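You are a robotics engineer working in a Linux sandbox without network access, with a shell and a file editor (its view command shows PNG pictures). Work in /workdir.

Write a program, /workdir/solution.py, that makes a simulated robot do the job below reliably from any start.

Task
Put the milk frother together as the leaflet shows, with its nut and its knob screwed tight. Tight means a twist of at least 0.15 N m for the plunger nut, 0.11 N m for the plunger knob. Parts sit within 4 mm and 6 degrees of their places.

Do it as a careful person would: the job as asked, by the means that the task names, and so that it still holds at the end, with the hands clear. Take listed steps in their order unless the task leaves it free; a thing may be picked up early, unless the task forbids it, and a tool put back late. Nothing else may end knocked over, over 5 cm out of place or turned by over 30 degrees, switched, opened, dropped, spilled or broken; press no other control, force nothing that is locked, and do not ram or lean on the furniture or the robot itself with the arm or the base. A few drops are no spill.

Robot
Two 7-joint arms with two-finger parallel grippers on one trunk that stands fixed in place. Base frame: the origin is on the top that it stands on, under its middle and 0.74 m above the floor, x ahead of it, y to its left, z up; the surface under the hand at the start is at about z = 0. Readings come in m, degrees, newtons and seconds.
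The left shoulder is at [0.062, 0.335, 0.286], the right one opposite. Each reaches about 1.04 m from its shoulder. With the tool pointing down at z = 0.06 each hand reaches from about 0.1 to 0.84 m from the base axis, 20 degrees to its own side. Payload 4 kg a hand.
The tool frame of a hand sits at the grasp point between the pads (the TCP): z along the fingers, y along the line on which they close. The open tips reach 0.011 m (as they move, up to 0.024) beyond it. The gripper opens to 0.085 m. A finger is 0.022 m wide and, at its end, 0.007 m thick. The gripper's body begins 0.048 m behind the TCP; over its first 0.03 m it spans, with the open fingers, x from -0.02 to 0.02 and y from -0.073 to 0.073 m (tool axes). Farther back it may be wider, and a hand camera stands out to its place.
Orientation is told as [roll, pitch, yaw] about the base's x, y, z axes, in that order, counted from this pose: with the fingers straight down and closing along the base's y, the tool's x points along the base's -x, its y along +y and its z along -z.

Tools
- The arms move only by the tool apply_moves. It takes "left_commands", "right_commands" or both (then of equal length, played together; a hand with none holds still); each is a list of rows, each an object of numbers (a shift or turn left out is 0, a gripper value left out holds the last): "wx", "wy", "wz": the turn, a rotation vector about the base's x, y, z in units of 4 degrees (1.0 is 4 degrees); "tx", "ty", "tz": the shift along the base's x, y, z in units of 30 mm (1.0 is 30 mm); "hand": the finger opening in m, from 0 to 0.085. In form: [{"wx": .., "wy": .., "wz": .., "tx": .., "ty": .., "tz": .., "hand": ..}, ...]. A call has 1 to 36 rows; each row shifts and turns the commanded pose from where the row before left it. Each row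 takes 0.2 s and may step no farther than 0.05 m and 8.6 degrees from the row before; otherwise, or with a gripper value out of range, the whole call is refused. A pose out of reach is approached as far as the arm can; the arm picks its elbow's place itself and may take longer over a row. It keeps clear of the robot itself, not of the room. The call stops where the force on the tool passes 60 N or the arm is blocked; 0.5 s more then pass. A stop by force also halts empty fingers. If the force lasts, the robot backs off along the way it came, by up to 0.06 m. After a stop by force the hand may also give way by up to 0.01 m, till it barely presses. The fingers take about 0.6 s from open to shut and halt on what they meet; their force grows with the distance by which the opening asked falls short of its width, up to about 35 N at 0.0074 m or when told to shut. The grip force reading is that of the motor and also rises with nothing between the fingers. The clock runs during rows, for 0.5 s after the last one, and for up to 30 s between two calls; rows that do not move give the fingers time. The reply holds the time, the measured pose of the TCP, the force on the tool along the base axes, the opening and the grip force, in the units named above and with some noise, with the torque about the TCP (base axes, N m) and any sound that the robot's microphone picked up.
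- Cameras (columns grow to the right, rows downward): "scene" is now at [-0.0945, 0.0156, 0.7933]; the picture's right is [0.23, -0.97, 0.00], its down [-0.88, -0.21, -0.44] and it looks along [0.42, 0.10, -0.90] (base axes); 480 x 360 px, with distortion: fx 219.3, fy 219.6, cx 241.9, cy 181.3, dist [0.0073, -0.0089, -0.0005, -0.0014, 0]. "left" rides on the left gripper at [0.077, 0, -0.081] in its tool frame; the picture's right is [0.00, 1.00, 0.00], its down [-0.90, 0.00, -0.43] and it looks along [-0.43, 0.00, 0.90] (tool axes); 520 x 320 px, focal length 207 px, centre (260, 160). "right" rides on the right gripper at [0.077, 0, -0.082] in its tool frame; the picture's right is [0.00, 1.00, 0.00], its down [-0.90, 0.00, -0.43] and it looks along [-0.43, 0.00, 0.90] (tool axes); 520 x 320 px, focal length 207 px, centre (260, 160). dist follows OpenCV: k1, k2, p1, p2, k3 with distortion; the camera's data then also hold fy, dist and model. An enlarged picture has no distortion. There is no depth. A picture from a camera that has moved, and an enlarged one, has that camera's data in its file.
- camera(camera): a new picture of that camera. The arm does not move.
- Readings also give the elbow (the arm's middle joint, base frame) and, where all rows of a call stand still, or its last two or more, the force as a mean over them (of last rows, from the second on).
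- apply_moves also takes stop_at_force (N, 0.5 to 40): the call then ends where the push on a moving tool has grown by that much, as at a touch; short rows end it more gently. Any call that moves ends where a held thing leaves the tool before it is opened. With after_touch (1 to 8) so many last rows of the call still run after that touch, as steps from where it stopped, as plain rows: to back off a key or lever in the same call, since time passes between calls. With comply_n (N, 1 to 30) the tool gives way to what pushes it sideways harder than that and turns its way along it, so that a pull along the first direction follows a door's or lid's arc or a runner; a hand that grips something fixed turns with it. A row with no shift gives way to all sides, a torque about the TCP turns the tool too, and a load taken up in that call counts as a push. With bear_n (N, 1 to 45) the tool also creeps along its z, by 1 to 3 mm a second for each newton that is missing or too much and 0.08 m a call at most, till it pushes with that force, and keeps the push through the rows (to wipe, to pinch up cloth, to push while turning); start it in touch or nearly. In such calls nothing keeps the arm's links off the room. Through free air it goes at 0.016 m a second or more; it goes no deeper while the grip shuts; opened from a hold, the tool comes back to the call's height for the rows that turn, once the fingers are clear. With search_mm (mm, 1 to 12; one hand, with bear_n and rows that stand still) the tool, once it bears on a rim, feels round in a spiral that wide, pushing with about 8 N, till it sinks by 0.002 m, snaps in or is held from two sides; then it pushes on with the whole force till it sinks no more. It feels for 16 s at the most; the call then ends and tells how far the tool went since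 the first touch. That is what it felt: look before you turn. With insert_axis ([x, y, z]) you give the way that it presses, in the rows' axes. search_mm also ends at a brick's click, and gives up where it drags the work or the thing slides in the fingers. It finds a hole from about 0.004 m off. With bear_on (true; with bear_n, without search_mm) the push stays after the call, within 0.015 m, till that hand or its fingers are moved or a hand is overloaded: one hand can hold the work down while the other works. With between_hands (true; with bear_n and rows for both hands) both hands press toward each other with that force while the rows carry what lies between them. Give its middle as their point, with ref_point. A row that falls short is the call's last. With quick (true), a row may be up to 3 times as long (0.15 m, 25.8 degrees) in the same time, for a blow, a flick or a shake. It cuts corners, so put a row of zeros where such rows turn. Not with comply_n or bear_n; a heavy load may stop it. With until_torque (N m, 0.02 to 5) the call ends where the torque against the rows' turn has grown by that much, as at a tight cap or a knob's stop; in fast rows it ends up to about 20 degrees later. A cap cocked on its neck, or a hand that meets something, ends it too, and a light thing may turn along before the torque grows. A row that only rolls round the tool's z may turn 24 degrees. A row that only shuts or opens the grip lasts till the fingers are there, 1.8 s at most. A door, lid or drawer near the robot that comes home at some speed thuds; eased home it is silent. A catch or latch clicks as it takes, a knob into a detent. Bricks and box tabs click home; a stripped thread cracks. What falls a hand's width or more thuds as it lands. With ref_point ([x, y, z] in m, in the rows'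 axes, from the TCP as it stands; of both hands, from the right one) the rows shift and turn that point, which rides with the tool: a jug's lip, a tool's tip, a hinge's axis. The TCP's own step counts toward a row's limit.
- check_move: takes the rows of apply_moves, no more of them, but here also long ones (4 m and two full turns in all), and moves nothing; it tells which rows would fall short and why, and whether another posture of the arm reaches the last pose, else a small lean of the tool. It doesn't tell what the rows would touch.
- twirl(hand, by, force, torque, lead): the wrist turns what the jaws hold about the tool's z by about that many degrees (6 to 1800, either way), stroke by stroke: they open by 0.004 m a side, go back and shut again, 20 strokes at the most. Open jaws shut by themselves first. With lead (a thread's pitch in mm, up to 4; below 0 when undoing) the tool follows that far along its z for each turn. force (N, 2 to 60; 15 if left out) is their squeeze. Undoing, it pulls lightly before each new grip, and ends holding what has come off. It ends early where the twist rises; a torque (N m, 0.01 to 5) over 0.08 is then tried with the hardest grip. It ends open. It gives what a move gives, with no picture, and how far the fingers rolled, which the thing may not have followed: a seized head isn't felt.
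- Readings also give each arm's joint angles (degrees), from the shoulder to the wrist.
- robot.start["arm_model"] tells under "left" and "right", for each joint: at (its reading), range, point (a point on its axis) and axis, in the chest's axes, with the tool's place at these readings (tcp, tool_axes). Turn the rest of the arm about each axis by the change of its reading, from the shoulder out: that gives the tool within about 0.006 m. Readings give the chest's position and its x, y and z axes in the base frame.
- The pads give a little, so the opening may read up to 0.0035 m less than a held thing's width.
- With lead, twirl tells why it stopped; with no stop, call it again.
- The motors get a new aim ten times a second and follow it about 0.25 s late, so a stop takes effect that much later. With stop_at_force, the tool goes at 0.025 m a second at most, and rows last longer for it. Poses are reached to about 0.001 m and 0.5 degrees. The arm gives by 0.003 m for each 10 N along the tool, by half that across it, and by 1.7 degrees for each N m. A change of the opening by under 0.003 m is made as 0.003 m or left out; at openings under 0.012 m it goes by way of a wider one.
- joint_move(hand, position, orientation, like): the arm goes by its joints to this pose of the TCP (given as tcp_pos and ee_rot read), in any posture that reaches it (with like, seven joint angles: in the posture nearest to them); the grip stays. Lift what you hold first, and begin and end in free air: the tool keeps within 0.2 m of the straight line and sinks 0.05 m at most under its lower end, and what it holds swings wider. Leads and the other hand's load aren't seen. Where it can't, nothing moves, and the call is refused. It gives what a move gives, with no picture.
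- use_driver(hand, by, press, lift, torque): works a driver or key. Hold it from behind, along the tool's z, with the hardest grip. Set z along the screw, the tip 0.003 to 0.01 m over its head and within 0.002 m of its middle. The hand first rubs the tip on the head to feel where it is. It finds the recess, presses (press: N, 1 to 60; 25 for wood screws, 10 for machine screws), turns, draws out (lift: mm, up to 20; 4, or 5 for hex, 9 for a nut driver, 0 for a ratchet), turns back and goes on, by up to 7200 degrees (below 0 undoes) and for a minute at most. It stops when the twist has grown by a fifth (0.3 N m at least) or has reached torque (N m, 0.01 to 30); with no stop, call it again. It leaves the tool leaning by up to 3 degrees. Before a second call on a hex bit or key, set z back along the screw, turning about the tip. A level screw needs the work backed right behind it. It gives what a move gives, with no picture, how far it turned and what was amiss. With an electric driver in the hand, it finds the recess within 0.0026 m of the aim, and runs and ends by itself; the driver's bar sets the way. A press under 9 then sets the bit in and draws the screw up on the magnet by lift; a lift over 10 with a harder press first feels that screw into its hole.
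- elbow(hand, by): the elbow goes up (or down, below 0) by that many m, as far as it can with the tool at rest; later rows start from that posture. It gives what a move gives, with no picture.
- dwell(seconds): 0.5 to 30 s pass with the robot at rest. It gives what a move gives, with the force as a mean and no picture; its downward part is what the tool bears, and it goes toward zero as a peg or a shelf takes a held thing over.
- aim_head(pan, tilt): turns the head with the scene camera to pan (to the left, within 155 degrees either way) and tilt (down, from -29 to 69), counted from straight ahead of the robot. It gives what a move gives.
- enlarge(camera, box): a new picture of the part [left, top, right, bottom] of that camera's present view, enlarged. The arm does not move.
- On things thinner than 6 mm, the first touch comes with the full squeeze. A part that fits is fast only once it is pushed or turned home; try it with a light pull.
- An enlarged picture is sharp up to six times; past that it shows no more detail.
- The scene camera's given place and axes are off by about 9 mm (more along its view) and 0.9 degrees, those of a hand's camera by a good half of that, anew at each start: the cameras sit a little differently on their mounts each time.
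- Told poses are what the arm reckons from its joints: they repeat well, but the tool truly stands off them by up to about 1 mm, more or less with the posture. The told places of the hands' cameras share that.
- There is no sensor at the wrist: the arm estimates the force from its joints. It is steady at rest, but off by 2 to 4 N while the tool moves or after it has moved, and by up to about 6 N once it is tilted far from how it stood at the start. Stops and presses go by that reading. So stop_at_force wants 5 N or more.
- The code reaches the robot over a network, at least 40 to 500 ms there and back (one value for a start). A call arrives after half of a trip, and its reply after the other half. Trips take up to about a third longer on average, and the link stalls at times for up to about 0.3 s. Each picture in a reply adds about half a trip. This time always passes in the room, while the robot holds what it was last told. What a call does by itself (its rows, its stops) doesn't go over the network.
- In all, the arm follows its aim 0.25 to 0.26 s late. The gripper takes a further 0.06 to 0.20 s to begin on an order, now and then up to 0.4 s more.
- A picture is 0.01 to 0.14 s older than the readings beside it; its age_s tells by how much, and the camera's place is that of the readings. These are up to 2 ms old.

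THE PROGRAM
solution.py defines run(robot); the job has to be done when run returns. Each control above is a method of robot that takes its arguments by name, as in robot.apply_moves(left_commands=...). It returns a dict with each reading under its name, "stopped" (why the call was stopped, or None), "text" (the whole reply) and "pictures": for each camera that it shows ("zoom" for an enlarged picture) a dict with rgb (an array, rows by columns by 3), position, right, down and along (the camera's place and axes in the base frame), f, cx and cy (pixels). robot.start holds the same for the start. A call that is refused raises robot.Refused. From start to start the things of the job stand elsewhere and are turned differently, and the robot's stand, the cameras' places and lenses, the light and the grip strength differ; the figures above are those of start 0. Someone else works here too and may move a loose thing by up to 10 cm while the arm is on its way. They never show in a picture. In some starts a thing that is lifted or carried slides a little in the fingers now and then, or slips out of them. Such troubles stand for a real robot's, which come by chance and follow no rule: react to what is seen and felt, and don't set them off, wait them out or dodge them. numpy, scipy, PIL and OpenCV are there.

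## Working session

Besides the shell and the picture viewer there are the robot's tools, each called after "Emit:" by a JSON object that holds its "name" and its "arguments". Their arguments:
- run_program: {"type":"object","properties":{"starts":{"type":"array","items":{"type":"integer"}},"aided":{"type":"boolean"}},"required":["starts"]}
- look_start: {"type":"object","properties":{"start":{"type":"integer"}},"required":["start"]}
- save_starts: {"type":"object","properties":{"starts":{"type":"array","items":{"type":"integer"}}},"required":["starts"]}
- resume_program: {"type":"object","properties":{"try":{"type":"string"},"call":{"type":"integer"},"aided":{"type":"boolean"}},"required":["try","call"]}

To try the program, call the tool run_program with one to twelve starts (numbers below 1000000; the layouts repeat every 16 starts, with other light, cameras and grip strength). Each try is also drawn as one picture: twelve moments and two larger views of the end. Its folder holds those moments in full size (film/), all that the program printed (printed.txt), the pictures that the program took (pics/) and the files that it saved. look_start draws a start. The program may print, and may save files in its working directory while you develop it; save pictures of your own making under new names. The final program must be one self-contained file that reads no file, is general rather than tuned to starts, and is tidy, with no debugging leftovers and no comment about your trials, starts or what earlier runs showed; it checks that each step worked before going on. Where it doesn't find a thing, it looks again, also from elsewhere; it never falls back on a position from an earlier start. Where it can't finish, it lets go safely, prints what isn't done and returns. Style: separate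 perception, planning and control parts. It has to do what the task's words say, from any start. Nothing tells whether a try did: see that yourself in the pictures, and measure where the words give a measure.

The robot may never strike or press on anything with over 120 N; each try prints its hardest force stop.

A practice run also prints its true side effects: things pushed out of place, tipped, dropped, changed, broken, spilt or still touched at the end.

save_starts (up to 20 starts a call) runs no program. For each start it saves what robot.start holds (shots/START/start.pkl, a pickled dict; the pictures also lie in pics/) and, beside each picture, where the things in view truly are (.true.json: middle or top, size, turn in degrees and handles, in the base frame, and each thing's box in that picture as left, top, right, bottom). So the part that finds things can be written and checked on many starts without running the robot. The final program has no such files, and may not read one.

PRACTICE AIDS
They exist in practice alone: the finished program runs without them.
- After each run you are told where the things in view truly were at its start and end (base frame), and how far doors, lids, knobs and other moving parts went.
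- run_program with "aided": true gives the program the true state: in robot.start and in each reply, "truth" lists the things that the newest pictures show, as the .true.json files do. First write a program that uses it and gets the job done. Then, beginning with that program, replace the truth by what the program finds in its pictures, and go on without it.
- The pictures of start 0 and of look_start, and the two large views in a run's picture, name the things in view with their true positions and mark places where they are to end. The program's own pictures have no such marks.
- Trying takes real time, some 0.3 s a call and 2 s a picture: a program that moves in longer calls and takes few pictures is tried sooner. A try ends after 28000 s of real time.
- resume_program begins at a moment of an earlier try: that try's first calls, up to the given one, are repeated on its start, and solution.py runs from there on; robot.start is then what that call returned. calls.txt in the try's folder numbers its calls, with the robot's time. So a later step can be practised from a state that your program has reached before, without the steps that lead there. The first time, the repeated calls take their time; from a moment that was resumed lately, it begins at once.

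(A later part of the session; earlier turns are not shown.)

```bash
cd /workdir && cat src/e_control.py src/f_lookout.py
```

```text
# ======================================================================================
# Control
# ======================================================================================

ROWS_PER_CALL = 36
SHUT = 0.0
TOUCH = 6.0                 # the force that counts as a touch
STIFFNESS = 2400.0          # of the arm against a push from below, at most


class Link:
    """The robot, with its latest readings."""

    def __init__(self, robot):
        self.robot = robot
        self.readings = dict(robot.start)

    def call(self, control, **arguments):
        try:
            reply = getattr(self.robot, control)(**arguments)
        except self.robot.Refused as refusal:
            raise Trouble(f'{control} was refused: {refusal}') from None
        self.readings.update(reply)
        return reply


class Camera:
    """A camera that rides on something whose pose is known."""

    def __init__(self, link, name, carrier):
        self.link, self.name, self.carrier = link, name, carrier
        self.whole = View(link.robot.start['pictures'][name])
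        self.seat = np.linalg.inv(carrier()) @ self.whole.told
        self.mount = np.eye(4)          # its true pose in the frame of its told pose

    def look(self, point=None, span=None):
        """A new picture: the whole view, or enlarged to show a span of so many metres round a point."""
        size = self.whole.size
        middle, half = size / 2, size / 2
        if point is not None:
            local = carry(np.linalg.inv(self.carrier() @ self.seat @ self.mount), [point])[0]
            scale = self.whole.focal / max(local[2], 0.01)
            half = half * np.clip(scale * span / size[1], 1 / 6, 1)
            middle = np.clip(self.whole.centre + scale * local[:2], half, size - half)
        reply = self.link.call('enlarge', camera=self.name, box=np.r_[middle - half, middle + half].tolist())
        view = View(reply['pictures']['zoom'], self.mount)
        self.seat = np.linalg.inv(self.carrier()) @ view.told
        return view


def rows_along(poses):
    """Rows for apply_moves that step from each pose to the next."""
    steps = np.c_[np.diff(origin(poses), axis=0) / 0.03, turn_between(poses[:-1], poses[1:]) / 4]
    return [dict(zip(('tx', 'ty', 'tz', 'wx', 'wy', 'wz'), map(float, step))) for step in steps]


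class Arm:
    """One arm with its gripper and hand camera."""

    def __init__(self, link, side):
        self.link, self.side = link, side
        self.chain = Chain(link.readings, side)
        self.camera = Camera(link, side, lambda: self.pose)

    def reading(self, name):
        return np.array(self.link.readings[f'{self.side}_{name}'], float)

    @property
    def pose(self):
        turn = Rotation.from_euler('xyz', self.reading('ee_rot'), degrees=True).as_matrix()
        return pose(self.reading('tcp_pos'), turn @ TOOL_DOWN)

    @property
    def joints(self):
        return self.reading('joint angles')

    @property
    def opening(self):
        return float(self.reading('opening'))

    def balls(self):
        return self.chain.balls(self.joints, hand_balls(self.opening))

    def holds(self, part):
        return -0.0035 < self.opening - part.width < 0.003

    def upthrust(self):
        """The upward force on the tool at rest."""
        self.link.call('dwell', seconds=0.5)
        return float(self.reading('wrist_force')[2])

    def twist(self):
        """The torque on the tool at rest about the vertical."""
        self.link.call('dwell', seconds=0.5)
        return float(self.reading('torque')[2])

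    def play(self, rows, **options):
        """Run the rows; tell why they were stopped, if they were."""
        for first in range(0, len(rows), ROWS_PER_CALL):
            commands = {f'{self.side}_commands': rows[first:first + ROWS_PER_CALL]}
            stopped = self.link.call('apply_moves', **commands, **options)['stopped']
            if stopped:
                return stopped
        return None

    def move(self, rows):
        stopped = self.play(rows)
        if stopped:
            raise Trouble(f'the {self.side} arm was stopped: {stopped}')

    def go(self, *stations, step=0.03, within=0.004):
        """Go in straight lines through free air, and take out what error is left."""
        for _ in range(3):
            self.move(rows_along(route(self.pose, *stations, step=step)) + [{}])
            stations = stations[-1:]
            error = length(origin(self.pose) - origin(stations[0]))
            if error < within:
                return
        if error > 0.004:
            raise Trouble(f'the {self.side} arm did not get there')

    def settle(self, *stations):
        self.go(*stations, step=0.02, within=0.0003)

    def touch(self, target, step=0.0015):
        """Creep toward a pose; tell whether something was met on the way."""
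        return self.play(rows_along(route(self.pose, target, step=step)) + [{}], stop_at_force=TOUCH) is not None

    def lower(self, target):
        """Feel downward to a little beyond a pose, slowly near it."""
        if not self.touch(shifted(target, 0.008 * UP), 0.005):
            self.touch(shifted(target, -0.006 * UP))

    def swing(self, joints, target):
        """Go by the joints to a pose, in the given posture."""
        if np.abs(joints - self.joints).max() < 10:
            self.go(target)
            return
        turn = Rotation.from_matrix(target[:3, :3] @ TOOL_DOWN).as_euler('xyz', degrees=True)
        try:
            stopped = self.link.call('joint_move', hand=self.side, position=origin(target).tolist(),
                                     orientation=turn.tolist(), like=joints.tolist())['stopped']
        except Trouble:
            if joints[5] * self.joints[5] < 0:
                raise
            self.go(*self.chain.forward(np.linspace(self.joints, joints, 12)[1:-1])[0], target)
            return
        if stopped:
            raise Trouble(f'the {self.side} arm was stopped: {stopped}')

    def grip(self, opening):
        self.move([{'hand': float(np.clip(opening, 0, 0.085))}])

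    def release(self):
        self.grip(self.opening + 0.012)

    def spin(self, degrees, rise=0.0, step=8.5):
        """Turn the tool anticlockwise about the vertical."""
        count = max(1, int(np.ceil(abs(degrees) / step)))
        self.move([{'wz': float(degrees / count / 4), 'tz': float(rise / count / 0.03)}] * count)

    def wind_to(self, wrist, rise=0.0):
        """Turn the downward tool until the last joint reads so much."""
        self.spin(self.chain.wrist(self.joints) - wrist, rise)

    def sink(self, depth):
        self.move([{'tz': -depth / 0.06}] * 2)

    @contextmanager
    def pressing(self, force, unloaded):
        """Bear down with that force, over what the tool reads when unloaded, for the length of the block."""
        depth = 0.0
        for _ in range(8):
            lacking = force - (self.upthrust() - unloaded)
            if lacking < 1 or depth > 0.02:
                break
            step = min(lacking / STIFFNESS, 0.005)
            self.sink(step)
            depth += step
        try:
            if lacking > 3:
                raise Trouble(f'the {self.side} hand found nothing firm to press on')
            yield
        finally:
            self.play([{'tz': depth / 0.06}] * 2)

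    def withdraw(self):
        """Let go, draw back along the fingers and rise."""
        if origin(self.pose)[2] < TRAVEL_HEIGHT - 0.01:
            self.release()
            self.go(backed(self.pose, 0.06), raised(backed(self.pose, READY)))


class Rig:
    """Both arms and the head camera, in the scene."""

    def __init__(self, robot):
        self.link = Link(robot)
        self.arms = {side: Arm(self.link, side) for side in SIDES}
        self.head = Camera(self.link, 'scene', lambda: np.eye(4))
        self.scene = Scene()
        self.planner = Planner(self.scene, self.arms)

    def balls(self):
        return np.concatenate([MAST] + [np.r_[arm.chain.column, arm.balls()] for arm in self.arms.values()])

    def start(self, plan, task):
        """Go to the first station of a plan."""
        if plan is None:
            raise Trouble(f'no way was found to {task}')
        arm = self.arms[plan.side]
        if plan.via is not None:
            arm.swing(plan.via, arm.chain.forward(plan.via)[0])
        arm.swing(plan.joints, plan.stations[0])
        return arm

    def make_room(self, plan):
        """Get the other arm out of a plan's way; tell whether that can be done."""
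        other = self.planner.other(plan.side)
        if gap(other.balls(), plan.swept) > 0.07:
            return True
        rest = self.planner.rest(other.side, plan.swept)
        if rest is not None:
            self.start(rest, 'make room')
        return rest is not None

    def begin(self, plan, task):
        return self.start(plan if plan is not None and self.make_room(plan) else None, task)

    def retire(self):
        """Take both arms to their resting places."""
        for side in SIDES:
            rest = self.planner.rest(side, self.planner.other(side).balls())
            if rest is not None:
                self.start(rest, 'rest')


# ======================================================================================
# Looking: the cameras keep the scene up to date
# ======================================================================================

# The share of an outline that a picture has to bear out: of a bare circle, a part in the open, a part on the rod.
CLEAR, SURE, FAINT = 0.5, 0.4, 0.22


class Lookout:
    def __init__(self, rig):
        self.rig, self.scene = rig, rig.scene
        self.leads = {name: [] for name in PARTS if name != LOADED}     # of loose parts: (score, middle)
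        self.misses = []        # (name, place) where a close look found nothing
        self.sides = []         # the arms whose cameras are calibrated

    def middle(self, name):
        return carry(self.scene.things[name], [PARTS[name].middle * UP])[0]

    def know(self, name, place):
        self.scene.things[name] = place
        self.leads[name] = [(1.0, self.middle(name))]

    def forget(self, name):
        """A part no longer lies where it did."""
        self.leads.pop(name, None)
        self.scene.things.pop(name, None)
        if name == LOADED:
            self.scene.things.pop(PLUNGER, None)

    def doubt(self, name):
        """A part is not where it was thought to be."""
        middle = self.middle(name)
        self.misses.append((name, middle))
        self.leads[name] = [lead for lead in self.leads[name] if length(lead[1] - middle) > 0.02]
        del self.scene.things[name]
        self.follow_leads(name)

    def follow_leads(self, name):
        """Take a part to be where it was seen best."""
        if self.leads[name]:
            middle = max(self.leads[name], key=lambda lead: lead[0])[1]
            if name not in self.scene.things or length((middle - self.middle(name)) * FLAT) > 0.012:
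                foot = middle * FLAT + self.scene.ground(middle) * UP
                self.scene.things[name] = upright(foot)

    def in_sight(self, view, name, middle):
        """Whether neither the robot nor another thing stands between the camera and a part at that place."""
        line = np.c_[middle + np.linspace(0, 0.8, 50)[:, None] * (view.eye - middle), np.zeros(50)]
        return gap(line, self.rig.balls()) > 0 and (name == JUG or self.scene.room_to_things(line, (name,)) > 0)

    def glance(self, camera, point, span):
        """Look round a point for all the loose parts. The jug, once measured, is left to closer looks."""
        view = camera.look(point, span)
        grid = table_grid(point, 0.7 * span)
        for name, leads in self.leads.items():
            if name == JUG and len(self.sides) == len(SIDES):
                continue
            for index, (score, middle) in enumerate(leads):
                searched = np.abs(middle - point)[:2].max() < 0.7 * span - 0.05 and view.shows(middle)
                if searched and self.in_sight(view, name, middle):
                    leads[index] = (score / 2, middle)
            for score, middle in sightings(view, name, grid):
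                score *= 1 if self.in_sight(view, name, middle) else 0.4
                score *= 0.3 ** sum(length(middle - miss) < 0.02 for missed, miss in self.misses if missed == name)
                if self.scene.off_board(middle) < 0.25 and (name == JUG or self.scene.backdrop.depth(middle) < 0.02):
                    leads.append((score, middle))
            leads[:] = [lead for lead in leads if lead[0] > (0.04 if name == PLUNGER else 0.1)]
            self.follow_leads(name)
        if PLUNGER in self.leads and not self.well_seen(PLUNGER):
            self.see_toppled(view, grid)

    def scan(self):
        for point in carry(self.scene.board.place, [(along, 0, 0) for along in (0, -0.27, 0.27)]):
            self.glance(self.rig.head, point, 0.45)

    def survey(self):
        """Find the board and the parts with the head's camera, turning the head where need be."""
        for pan in (None, 20, -20, 60, -60):
            if pan is not None:
                self.rig.link.call('aim_head', pan=pan, tilt=60)
            view = self.rig.head.look()
            try:
                board = Board(view)
            except Trouble:
                continue
            feet = [(*arm.chain.foot, 0.13) for arm in self.rig.arms.values()]
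            self.scene.lay_out(board, Backdrop(view, board), np.r_[feet, self.rig.balls()])
            self.scan()
            return
        raise Trouble('the board is not in view')

    def visit(self, point, height=0.33):
        """Look at a place with whichever hand gets there best."""
        plan = self.rig.planner.look(self.sides or SIDES, point, height)
        if plan is None or not self.rig.make_room(plan):
            return None
        arm = self.rig.start(plan, 'look round')
        self.glance(arm.camera, point, 0.35)
        return arm

    def well_seen(self, name):
        return any(score > PARTS[name].plain for score, _ in self.leads[name])

    def check_lead(self, name):
        """Go and look at the place where a part is thought to be."""
        arm = self.visit(self.middle(name) * FLAT)
        if name in self.scene.things and not self.well_seen(name):
            if arm is None or name == JUG:
                self.doubt(name)
            else:
                self.inspect(arm, name)

    def whereabouts(self, name):
        """Where a loose part is; while that is in doubt, the head and then the hands search the table."""
        if not self.well_seen(name):
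            self.scan()
        places = [(0, 0), (0.25, 0), (-0.25, 0), (0, -0.2), (0.3, -0.2), (-0.3, -0.2), (0.42, 0.1), (-0.42, 0.1)]
        for point in carry(self.scene.board.place, np.c_[places, np.zeros(len(places))]):
            if name in self.scene.things and not self.well_seen(name):
                self.check_lead(name)
            if self.well_seen(name):
                return self.scene.things[name]
            self.visit(point)
        self.misses = [miss for miss in self.misses if miss[0] != name]
        raise Trouble(f'the {name} is nowhere to be seen')

    def peer(self):
        """Look down into the jug with an empty hand; return its arm."""
        for _ in range(3):
            arm = self.rig.begin(self.rig.planner.peer(self.sides), 'look into the jug')
            if self.see_jug(arm):
                return arm
        raise Trouble('the jug does not stay in its place')

    def lose(self, name):
        """A part has left the hand. Unless it is in its place in the jug, it has to be searched for."""
        self.forget(name)
        self.leads[name] = []
        with suppress(Trouble):
            if self.in_place(self.peer(), name):
                del self.leads[name]

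    def inspect(self, arm, name):
        """Look closely at a loose part; tell whether it is there."""
        middle = self.middle(name)
        if name != PLUNGER or not self.toppled():
            view = arm.camera.look(middle, 2 * PARTS[name].radius + 0.04)
            seen = [view.slide(seen, middle[2]) for _, seen in sightings(view, name, table_grid(middle, 0.04))]
            for guess in seen[:2] + [middle]:
                place, score = lying_place(view, name, guess, self.scene.things[name])
                if score > SURE:
                    self.know(name, place)
                    return True
        if name == PLUNGER and self.see_toppled(arm.camera.look(middle, 0.34), table_grid(middle, 0.2)):
            return True
        self.doubt(name)
        return False

    def toppled(self):
        return PLUNGER in self.scene.things and self.scene.things[PLUNGER][2, 2] < 0

    def see_toppled(self, view, grid):
        """Tell whether the plunger is seen lying on its side, about as it was seen before or else anywhere."""
        known = ways_near(self.scene.things[PLUNGER]) if self.toppled() else []
        for guesses, enough in ((known, SURE), (ways_to_topple(view, grid), (SURE + FAINT) / 2)):
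            if len(guesses):
                places, scores = fit([view], TOPPLED, guesses, np.diag([0.003, 0.003, 0.001]), 1.5, 0.004)
                if scores.max() > enough:
                    self.know(PLUNGER, places[np.argmax(scores)])
                    return True
        return False

    def rim_middles(self, view, middle, reach):
        return [view.slide(seen, self.scene.ground(seen) + RIM_HEIGHT)
                for _, seen in sightings(view, JUG, table_grid(middle, reach))[:3]]

    def calibrate(self, side):
        """Find how a hand's camera truly sits, from five pictures of the jug's rim."""
        for _ in range(4):
            before = origin(self.whereabouts(JUG))
            plan = self.rig.planner.calibration(side)
            arm = self.rig.begin(plan, 'look at the jug')
            arm.grip(0.085)
            self.glance(arm.camera, before + 0.05 * UP, 0.3)
            shift = origin(self.whereabouts(JUG)) - before
            if length(shift) > 0.035 or length(origin(arm.pose) - origin(plan.stations[0])) > 0.01:
                continue
            rim, views, middles = before + shift + RIM_HEIGHT * UP, [], []
            for station in plan.stations:
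                arm.go(shifted(station, shift))
                views.append(arm.camera.look(rim, 0.16))
                middles.append((self.rim_middles(views[-1], rim, 0.07) + [rim])[0])
            mount, rim, share = fit_rim(views, middles, np.repeat([5, 0.6], 3))
            if share > 0.15:
                arm.camera.mount = mount
                for view in views:
                    view.camera = view.camera @ mount
                foot = rim - RIM_HEIGHT * UP
                self.know(JUG, pose(foot, rotation(handle_bearing(views, foot) * UP)))
                self.sides.append(side)
                return
        raise Trouble(f'the {side} camera did not get a good view of the jug')

    def correct_survey(self, jug):
        """Shift the board and the leaflet by what the head's camera was off at the jug."""
        shift = (origin(self.scene.things[JUG]) - jug) * FLAT
        if length(shift) < 0.035:
            self.scene.board.place = self.scene.backdrop.place = shifted(self.scene.board.place, shift)

    def see_jug(self, arm):
        """Look at the jug from close above; tell whether it stands near where it was thought to."""
        jug = self.scene.things[JUG]
        for span in (0.17, 0.4):
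            view = arm.camera.look(origin(jug) + RIM_HEIGHT * UP, span)
            foot = self.jug_foot(view, origin(jug), span / 2)
            if foot is not None:
                moved = length(foot - origin(jug)) > 0.01
                frame = rotation(handle_bearing([view], foot) * UP) if moved else jug[:3, :3]
                self.know(JUG, pose(foot, frame))
                if PLUNGER not in self.leads and PLUNGER in self.scene.things:
                    self.scene.things[PLUNGER] = shifted(self.scene.things[PLUNGER], foot - origin(jug))
                return not moved
        raise Trouble('the jug is not in view')

    def jug_foot(self, view, near, reach):
        """Where the jug stands, told by the lid on it or by its rim."""
        if not self.leads.get(LID):
            seat, middle = (JUG_FLOOR + SEATS[LID]) * UP, LID_FLANGE.middle * UP
            seen = [view.slide(seen, self.scene.ground(seen) + seat[2] + middle[2])
                    for _, seen in sightings(view, LID, table_grid(near, reach) + seat)]
            for guess in [near + seat + middle] + seen[:3]:
                foot, score = standing_place([view], LID_FLANGE, guess - middle, 0.004, 0)
                if score > CLEAR:
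                    return foot - seat
        rim = near + RIM_HEIGHT * UP
        for middle in self.rim_middles(view, rim, reach) + [rim]:
            _, middle, share = fit_rim([view], [middle], np.full(6, 0.001))
            if share > 0.2:
                return middle - RIM_HEIGHT * UP
        return None

    def see_rod(self, arm, foot):
        """The foot of the plunger, told by its tip, when it stands near that place."""
        view = arm.camera.look(foot + ROD_LENGTH * UP, 0.03)
        foot, score = standing_place([view], ROD_END, foot, 0.005, 0)
        if score < SURE:
            raise Trouble('the tip of the rod is not in view')
        return foot

    def see_rod_in_jug(self, arm):
        foot = self.see_rod(arm, origin(self.scene.things[JUG]) + JUG_FLOOR * UP)
        self.scene.things[PLUNGER] = upright(foot)
        return foot

    def in_place(self, arm, name):
        """Whether a part is where it belongs in the jug, for a hand that looks straight down into that."""
        if name == KNOB:
            return self.see_knob(arm) is not None
        try:
            foot = self.see_rod_in_jug(arm)
        except Trouble:
            return False
        if name in (PLUNGER, LOADED):
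            return True
        seat = foot + SEATS[name] * UP
        view = arm.camera.look(seat, 0.11)
        if name == LID:
            return standing_place([view], LID_FLANGE, seat, 0.004, 0)[1] > CLEAR
        heights = [0] if name == NUT else np.arange(0, 0.07, 0.01)
        return any(colour_round_rod(view, seat + height * UP) == PARTS[name].colour for height in heights)

    def see_from_side(self, arm, name, near, across, along):
        """Where a part on the rod is, for a hand that looks from the side."""
        part = PARTS[name]
        view = arm.camera.look(near + part.middle * UP, 2 * part.radius + 0.01)
        seen, score = standing_place([view], part, near, across, along, behind_fingers(arm.pose, arm.opening, view.eye))
        if score < FAINT:
            raise Trouble(f'the {name} is not in view on the rod')
        return seen

    def nut_gap(self, arm, sieve):
        nut = self.see_from_side(arm, NUT, sieve + (SEATS[NUT] - SEATS[FINE] + NUT_THREAD / 2) * UP, 0.002, 0.004)
        return nut[2] - sieve[2] - (SEATS[NUT] - SEATS[FINE])

    def see_mesh(self, arm, foot):
        """How the fine sieve is turned on the plunger that stands there."""
        middle = foot + (SEATS[FINE] + PARTS[FINE].disc / 2) * UP
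        return mesh_bearing(arm.camera.look(middle, 0.075), middle)

    def see_knob(self, arm):
        """Where the knob is on the rod, or None."""
        near = origin(self.scene.things[PLUNGER]) + (SEATS[KNOB] + 0.003) * UP
        view = arm.camera.look(near + PARTS[KNOB].middle * UP, 0.05)
        knob, score = standing_place([view], PARTS[KNOB], near, 0.001, 0.004)
        return knob if score > SURE else None

    def see_knob_round(self, arm, near):
        """The same from two sides, while the wrist goes back round the knob."""
        views = []
        for wrist in (0, -WRIST_END):
            arm.wind_to(wrist)
            views.append(arm.camera.look(near + PARTS[KNOB].middle * UP, 0.05))
        knob, score = standing_place(views, PARTS[KNOB], near, 0.002, 0.002)
        return knob if score > SURE else None

    def see_grasp(self, arm, part, grasp):
        """The pose in the tool frame of a held part that had this one."""
        tool = arm.pose
        if arm.holds(part):
            view = arm.camera.look(carry(tool @ grasp, [part.middle * UP])[0], 2 * part.radius + 0.02)
            place, score = held_place(view, part, tool @ grasp, tool, arm.opening)
            if score > SURE:
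                return np.linalg.inv(tool) @ place
        raise Trouble(f'the {part.name} is not in the hand as it should be')
```

```bash
cd /workdir && cat src/g_job.py
```

```text
# ======================================================================================
# The job
# ======================================================================================

PITCH = 0.001               # of both threads
NUDGES = np.r_[np.zeros((2, 3)), 0.0012 * heading([0, 180, 90, 270])]       # to feel for a hole with
PRESS = 23.0                # on the wheel, so that it holds about 0.2 N m before it slips round
WEDGE_HEIGHT = 0.0375       # of the TCP over the knob's underside, with the fingertips on its shoulder
KNOB_TWIST = 0.1            # the least that the wrist reads of the twist of a tight knob at rest (N m)


class Job:
    def __init__(self, robot):
        self.rig = Rig(robot)
        self.scene, self.planner, self.lookout = self.rig.scene, self.rig.planner, Lookout(self.rig)
        self.arm = self.held = self.grasp = None       # the arm, the part free in its hand, its pose there

    def steps(self):
        """What is to be done, in the leaflet's order."""
        yield 'find the parts', self.find_parts
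        yield 'put the plunger into the jug', lambda: self.fit(PLUNGER, self.into_jug)
        for name in (COARSE, SPACER, FINE, NUT):
            yield f'put the {name} on the rod', lambda name=name: self.fit(name, self.onto_rod)
        yield 'screw the nut tight', self.screw_nut
        yield 'put the plunger back into the jug', lambda: self.fit(LOADED, self.into_jug)
        yield 'put the lid on', lambda: self.fit(LID, self.onto_rod)
        yield 'screw the knob on tight', self.screw_knob

    def find_parts(self):
        for arm in self.rig.arms.values():
            arm.go(shifted(arm.pose, (0.36 - origin(arm.pose)[2]) * UP))
        self.lookout.survey()
        jug = origin(self.lookout.whereabouts(JUG))
        for side in SIDES:
            if side not in self.lookout.sides:
                self.lookout.calibrate(side)
        self.lookout.correct_survey(jug)

    # ---------------------------------------------------------------- Taking and putting down

    def best_pick(self, name, sides):
        place = self.scene.things[name]
        return self.planner.pick(sides, name, place) or self.planner.pick(SIDES, name, place)

    def approach(self, name, sides):
        """Bring a hand to where it is ready to take a loose part; return it with its plan."""
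        for detours in range(8):
            place = self.lookout.whereabouts(name)
            plan = self.best_pick(name, sides)
            if plan is None:
                arm = self.lookout.visit(origin(place), TRAVEL_HEIGHT)
                if arm is None:
                    self.lookout.doubt(name)
                elif name in self.scene.things:
                    self.lookout.inspect(arm, name)
                continue
            arm = self.rig.begin(plan, f'reach the {name}')
            arm.grip(PARTS[name].as_it_lies(place).width + FINGER_ROOM)
            self.lookout.glance(arm.camera, origin(place), 0.3)
            if name not in self.scene.things or length(origin(self.scene.things[name]) - origin(place)) > 0.025:
                continue
            arm.go(plan.stations[1])
            if self.lookout.inspect(arm, name):
                plan = self.planner.pick([arm.side], name, self.scene.things[name], near=arm.pose)
                if (plan is not None and np.abs(plan.joints - arm.joints)[[2, 4, 6]].max() < 45
                        and plan.cost < (self.best_pick(name, sides) or plan).cost + 3 + 6 * detours):
                    return arm, plan
            arm.go(raised(arm.pose))
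        raise Trouble(f'no way was found to take the {name}')

    def take(self, arm, name, place, stations):
        """Shut the hand on a part and lift it."""
        part = PARTS[name].as_it_lies(place)
        above, ready, tool = stations
        if abs(arm.opening - part.width - FINGER_ROOM) > 0.005:
            arm.grip(part.width + FINGER_ROOM)
        arm.settle(ready, backed(tool, 0.015))
        if arm.touch(tool, 0.003):
            if length(origin(arm.pose) - origin(tool)) > 0.003:
                raise Trouble(f'the hand met something on its way to the {name}')
            arm.go(backed(arm.pose, 0.001))
        arm.grip(SHUT)
        if not arm.holds(part):
            raise Trouble(f'the hand missed the {name}')
        self.arm, self.held, self.grasp = arm, part, np.linalg.inv(arm.pose) @ place
        self.lookout.forget(name)
        arm.go(ready, above, step=0.015)
        self.check_grasp()

    def check_grasp(self):
        self.grasp = self.lookout.see_grasp(self.arm, self.held, self.grasp)
        if self.held.reversible and self.grasp[2, 2] > 0:
            self.grasp = turned(self.grasp, 180 * self.grasp[:3, 0], carry(self.grasp, [self.held.middle * UP])[0])

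    def well_held(self):
        """Whether the part is held the way to fit it, and not merely by its end."""
        deep = carry(self.grasp, [self.held.grip * UP])[0, 2] < FINGERTIP + 0.004
        return self.held is PARTS[self.held.name] and deep and angle(self.grasp[:3, 2], -UP) <= self.held.lean

    def pick(self, name, sides):
        """Take a loose part in one of these hands. If it lies badly for that, it is first stood on the board."""
        for _ in range(6):
            if self.held is None:
                arm, plan = self.approach(name, sides)
                self.take(arm, name, self.scene.things[name], plan.stations)
            if self.well_held() and self.arm.side in sides:
                return self.arm
            self.set_down()
        raise Trouble(f'the {name} could not be taken straight')

    def set_down(self, *wished):
        """Stand the held part on the board, at the spot wished for if it can be."""
        arm, part = self.arm, self.held
        choices = [spot[None] for spot in wished] + [self.planner.free_spots(0.18)[:12:2], self.planner.free_spots(0.3)]
        plans = (self.planner.set_down(arm.side, part, self.grasp, spots) for spots in choices)
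        plan = next(filter(None, plans), None)
        self.rig.begin(plan, f'put the {part.name} down')
        tool = plan.stations[1]
        arm.go(shifted(tool, 0.04 * UP))
        arm.lower(tool)
        spot = origin(tool @ self.grasp) * FLAT
        self.lookout.know(part.name, upright(spot + self.scene.ground(spot) * UP))
        self.held = None
        arm.withdraw()

    # ---------------------------------------------------------------- Fitting

    def fit(self, name, put):
        """Take a part, unless it is in its place already, put it there and see that it is there."""
        if name in self.lookout.leads or self.held is not None:
            arm = self.pick(name, self.planner.fitters(PARTS[name]) or SIDES)
            put(arm)
            self.held = None
            if angle(arm.pose[:3, 2], -UP) > 12 or not self.lookout.in_place(arm, name):
                self.lookout.lose(name)
        if name in self.lookout.leads:
            raise Trouble(f'the {name} is not in its place')

    def go_to_jug(self, part):
        """Go to where the camera sees past a held part to the jug; return that pose."""
        for _ in range(4):
            self.rig.begin(self.planner.fitting(self.arm.side, part, self.grasp), f'fit the {part.name}')
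            if part.name == KNOB:
                tip = origin(self.scene.things[PLUNGER]) + ROD_LENGTH * UP
                self.arm.wind_to(-WRIST_END)
                self.arm.go(aimed(self.arm.pose, tip, ROD_IN_VIEW))
            if self.lookout.see_jug(self.arm):
                return self.arm.pose
        raise Trouble('the jug does not stay in its place')

    def tool_for(self, foot):
        """The tool pose, turned as little as may be, that has the held part upright at that place."""
        self.check_grasp()
        if not self.well_held():
            raise Trouble(f'the {self.held.name} has moved in the fingers')
        return pose(foot, axes(UP, (self.arm.pose @ self.grasp)[:3, 0])) @ np.linalg.inv(self.grasp)

    def into_jug(self, arm):
        for nudge in NUDGES:
            self.go_to_jug(self.held)
            floor = origin(self.scene.things[JUG]) + JUG_FLOOR * UP
            tool = self.tool_for(floor + nudge)
            arm.settle(shifted(tool, (RIM_HEIGHT + 0.03) * UP), shifted(tool, RIM_HEIGHT * UP))
            arm.lower(tool)
            if origin(arm.pose)[2] < origin(tool)[2] + 0.015:
                arm.release()
                arm.go(raised(arm.pose), aimed(tool, floor + ROD_LENGTH * UP, ROD_IN_VIEW))
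                return
            arm.go(raised(arm.pose, self.held.name))
        raise Trouble(f'the {self.held.name} does not go down into the jug')

    def start_on_rod(self, arm):
        """Set the held part's bore over the rod's tip; return the pose from which the rod was seen."""
        outlook = self.go_to_jug(self.held)
        for nudge in NUDGES:
            tip = self.lookout.see_rod_in_jug(arm) + ROD_LENGTH * UP
            tool = self.tool_for(tip + nudge)
            arm.settle(shifted(tool, 0.02 * UP), shifted(tool, 0.003 * UP))
            arm.touch(shifted(tool, -0.009 * UP))
            if origin(arm.pose)[2] < origin(tool)[2] - 0.003:
                return outlook
            arm.go(shifted(tool, 0.02 * UP), outlook)
        raise Trouble(f'the {self.held.name} does not go onto the rod')

    def onto_rod(self, arm):
        """Take a part down the rod and through the middle of the jug's mouth, and let it slide to its seat."""
        outlook = self.start_on_rod(arm)
        start = arm.pose
        mouth = shifted(start, origin(self.scene.things[JUG]) + (RIM_HEIGHT + 0.006) * UP - origin(start @ self.grasp))
        arm.touch(mouth, 0.005)
        for nudge in NUDGES:
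            arm.touch(shifted(mouth, nudge), 0.005)
            caught = arm.touch(shifted(mouth, nudge - (0.018 if self.held.name == LID else 0.023) * UP), 0.002)
            if self.held.name == LID or not caught:
                arm.release()
                arm.go(shifted(start, 0.03 * UP), outlook)
                return
        raise Trouble(f'the {self.held.name} does not go into the jug')

    # ---------------------------------------------------------------- The nut

    def out_of_jug(self, side):
        for _ in range(4):
            plan = self.planner.pick([side], LOADED, self.scene.things[PLUNGER])
            arm = self.rig.begin(plan, 'reach the rod')
            arm.grip(PARTS[LOADED].width + FINGER_ROOM)
            if self.lookout.see_jug(arm):
                before = origin(self.scene.things[PLUNGER])
                foot = self.lookout.see_rod_in_jug(arm)
                self.take(arm, LOADED, upright(foot), shifted(plan.stations, foot - before))
                return
        raise Trouble('the jug does not stay in its place')

    def hands_to_plunger(self):
        """Stand the plunger where both hands get at it; return the hand above it and the other hand's plan."""
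        for _ in range(4):
            if self.held is not None:
                self.set_down()
            out = LOADED in self.lookout.leads
            pair = self.planner.two_hands(origin(self.lookout.whereabouts(LOADED))) if out else None
            if pair is None:
                side, spot = self.planner.workplace(self.scene.things[LOADED if out else PLUNGER])
                if out:
                    self.pick(LOADED, [side])
                else:
                    self.out_of_jug(side)
                self.set_down(spot)
                continue
            before = origin(self.scene.things[LOADED])
            self.rig.begin(pair[1], 'reach the nut')
            top = self.rig.start(self.planner.twirl(pair[0].side, before, past=True), 'reach the rod')
            self.lookout.glance(top.camera, before, 0.3)
            if LOADED in self.scene.things and self.lookout.inspect(top, LOADED):
                shift = origin(self.scene.things[LOADED]) - before
                if length(shift) < 0.008:
                    return top, replace(pair[1], stations=shifted(pair[1].stations, shift))
        raise Trouble('the plunger could not be stood where both hands get at it')

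    def screw_nut(self):
        """One hand holds the nut while the other turns the rod up through it; then the nut is turned tight."""
        top, wrench = self.hands_to_plunger()
        side = self.rig.arms[wrench.side]
        _, ready, at_nut = wrench.stations[:3]
        foot = origin(self.scene.things[LOADED])
        side.grip(PARTS[NUT].width + FINGER_ROOM)
        side.go(ready)
        nut = self.lookout.see_from_side(side, NUT, foot + (SEATS[NUT] + NUT_THREAD / 2) * UP, 0.004, 0.004)
        side.settle(shifted(at_nut, nut - foot - (SEATS[NUT] + NUT_THREAD) * UP))
        self.grip_nut(side)
        self.run_nut_down(top, side, foot)
        self.turn_nut_tight(top, side, foot)
        top.withdraw()
        side.go(ready, wrench.stations[0])

    def grip_nut(self, arm):
        arm.grip(SHUT)
        if not arm.holds(PARTS[NUT]):
            raise Trouble('the hand missed the nut')

    def run_nut_down(self, top, side, foot):
        """The sieves rise with each stroke until they meet the nut."""
        top.grip(0.016)
        top.wind_to(WRIST_END)
        foot = self.lookout.see_rod(top, foot)
        tool = pose(foot + (ROD_LENGTH - 0.004) * UP, axes(-UP, top.pose[:3, 0]))
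        top.settle(backed(tool, 0.04), tool)
        fine, idle = foot + SEATS[FINE] * UP, 0
        for _ in range(14):
            top.grip(SHUT)
            top.spin(2 * WRIST_END, PITCH * 2 * WRIST_END / 360)
            top.grip(0.016)
            before, fine = fine, self.lookout.see_from_side(side, FINE, fine, 0.002, 0.002)
            idle = idle + 1 if fine[2] - before[2] < PITCH / 3 else 0
            if idle >= 2 and self.lookout.nut_gap(side, fine) < 0.0015:
                return
            top.wind_to(WRIST_END)
        raise Trouble('the nut does not run down its thread')

    def turn_nut_tight(self, top, side, foot):
        """The rod is pressed down so that the wheel holds on the board. The nut is tight when it turns that along."""
        top.go(backed(top.pose, 0.045))
        top.grip(SHUT)
        side.touch(shifted(side.pose, -(NUT_THREAD + 0.002) * UP), 0.001)
        side.grip(PARTS[NUT].width + 0.01)
        foot = self.lookout.see_rod(top, foot)
        top.settle(shifted(pose(foot, top.pose[:3, :3]), (ROD_LENGTH + FINGERTIP + 0.002) * UP))
        start, slipped = side.pose, 0.0
        with top.pressing(PRESS, top.upthrust()):
            bearing = self.lookout.see_mesh(top, foot)
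            for _ in range(8):
                self.grip_nut(side)
                arc = turned(side.pose, np.linspace(0, -WRENCH_TURN, 7)[:, None] * UP, foot)
                side.move(rows_along(arc))
                side.grip(PARTS[NUT].width + 0.01)
                side.settle(*arc[::-3], start)
                before, bearing = bearing, self.lookout.see_mesh(top, foot)
                slipped += (before - bearing + 45) % 90 - 45
                if slipped > 45:
                    return
        raise Trouble('the nut does not get tight')

    # ---------------------------------------------------------------- The knob

    def start_knob(self, arm):
        outlook = self.start_on_rod(arm)
        self.held = None
        self.turn_knob(arm)
        arm.go(raised(arm.pose), outlook)

    def turn_knob(self, arm):
        """One stroke. A light push keeps the plunger from turning along."""
        arm.grip(SHUT)
        arm.sink(0.002)
        arm.wind_to(WRIST_END, -PITCH * 2 * WRIST_END / 360)
        arm.release()

    def turn_knob_tight(self, arm, knob):
        """The fingertips press on the knob's shoulder, so that the wheel holds in the jug; tell whether it is tight."""
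        arm.settle(pose(knob + WEDGE_HEIGHT * UP, axes(-UP, arm.pose[:3, 0])))
        unloaded = arm.upthrust()
        arm.grip(SHUT)
        with arm.pressing(PRESS, unloaded):
            arm.spin(-45, step=5)
            twist, gripped = arm.twist(), arm.holds(PARTS[KNOB])
            arm.grip(PARTS[KNOB].width + 0.012)
        return gripped and twist - arm.twist() > KNOB_TWIST

    def screw_knob(self):
        """The knob sinks with each stroke until it is on its seat."""
        self.fit(KNOB, self.start_knob)
        arm, part = self.arm, PARTS[KNOB]
        self.go_to_jug(part)
        arm.grip(part.width + 0.012)
        knob, heights = self.lookout.see_knob(arm), []
        while knob is not None and len(heights) < 16:
            heights.append(knob[2] - origin(self.scene.things[PLUNGER])[2] - SEATS[KNOB])
            if len(heights) < 4 or heights[-3] - heights[-1] > 0.7 * PITCH or heights[-1] > 0.002:
                tool = pose(knob + (part.grip - part.reach + FINGERTIP) * UP, axes(-UP, arm.pose[:3, 0]))
                arm.settle(backed(tool, 0.035 * (len(heights) == 1)), tool)
                self.turn_knob(arm)
            elif self.turn_knob_tight(arm, knob):
                arm.withdraw()
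                return
            knob = self.lookout.see_knob_round(arm, knob)
        arm.withdraw()
        self.lookout.lose(KNOB)
        raise Trouble('the knob does not get tight')

    # ---------------------------------------------------------------- Trouble

    def let_go(self):
        """Put down what is held, take both hands out of the way and see where the jug stands."""
        if self.held is not None and self.arm.holds(self.held):
            with reported():
                self.arm.go(raised(self.arm.pose, self.held.name))
                self.set_down()
        for arm in sorted(self.rig.arms.values(), key=lambda arm: -origin(arm.pose)[2]):
            with reported():
                arm.withdraw()
        if self.held is not None and not self.arm.holds(self.held):
            self.lookout.lose(self.held.name)
            self.held = None
        with reported():
            self.rig.retire()

    def attempt(self, task, step):
        for _ in range(6):
            with reported(f'Trying to {task}: '):
                step()
                return True
            self.let_go()
        return False


@contextmanager
def reported(preface=''):
    try:
        yield
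    except Trouble as trouble:
        print(f'{preface}{trouble}')


def run(robot):
    job = Job(robot)
    steps = list(job.steps())
    while steps and job.attempt(*steps[0]):
        del steps[0]
    print('Not done: ' + '; '.join(task for task, _ in steps) if steps else 'The frother is put together.')
```

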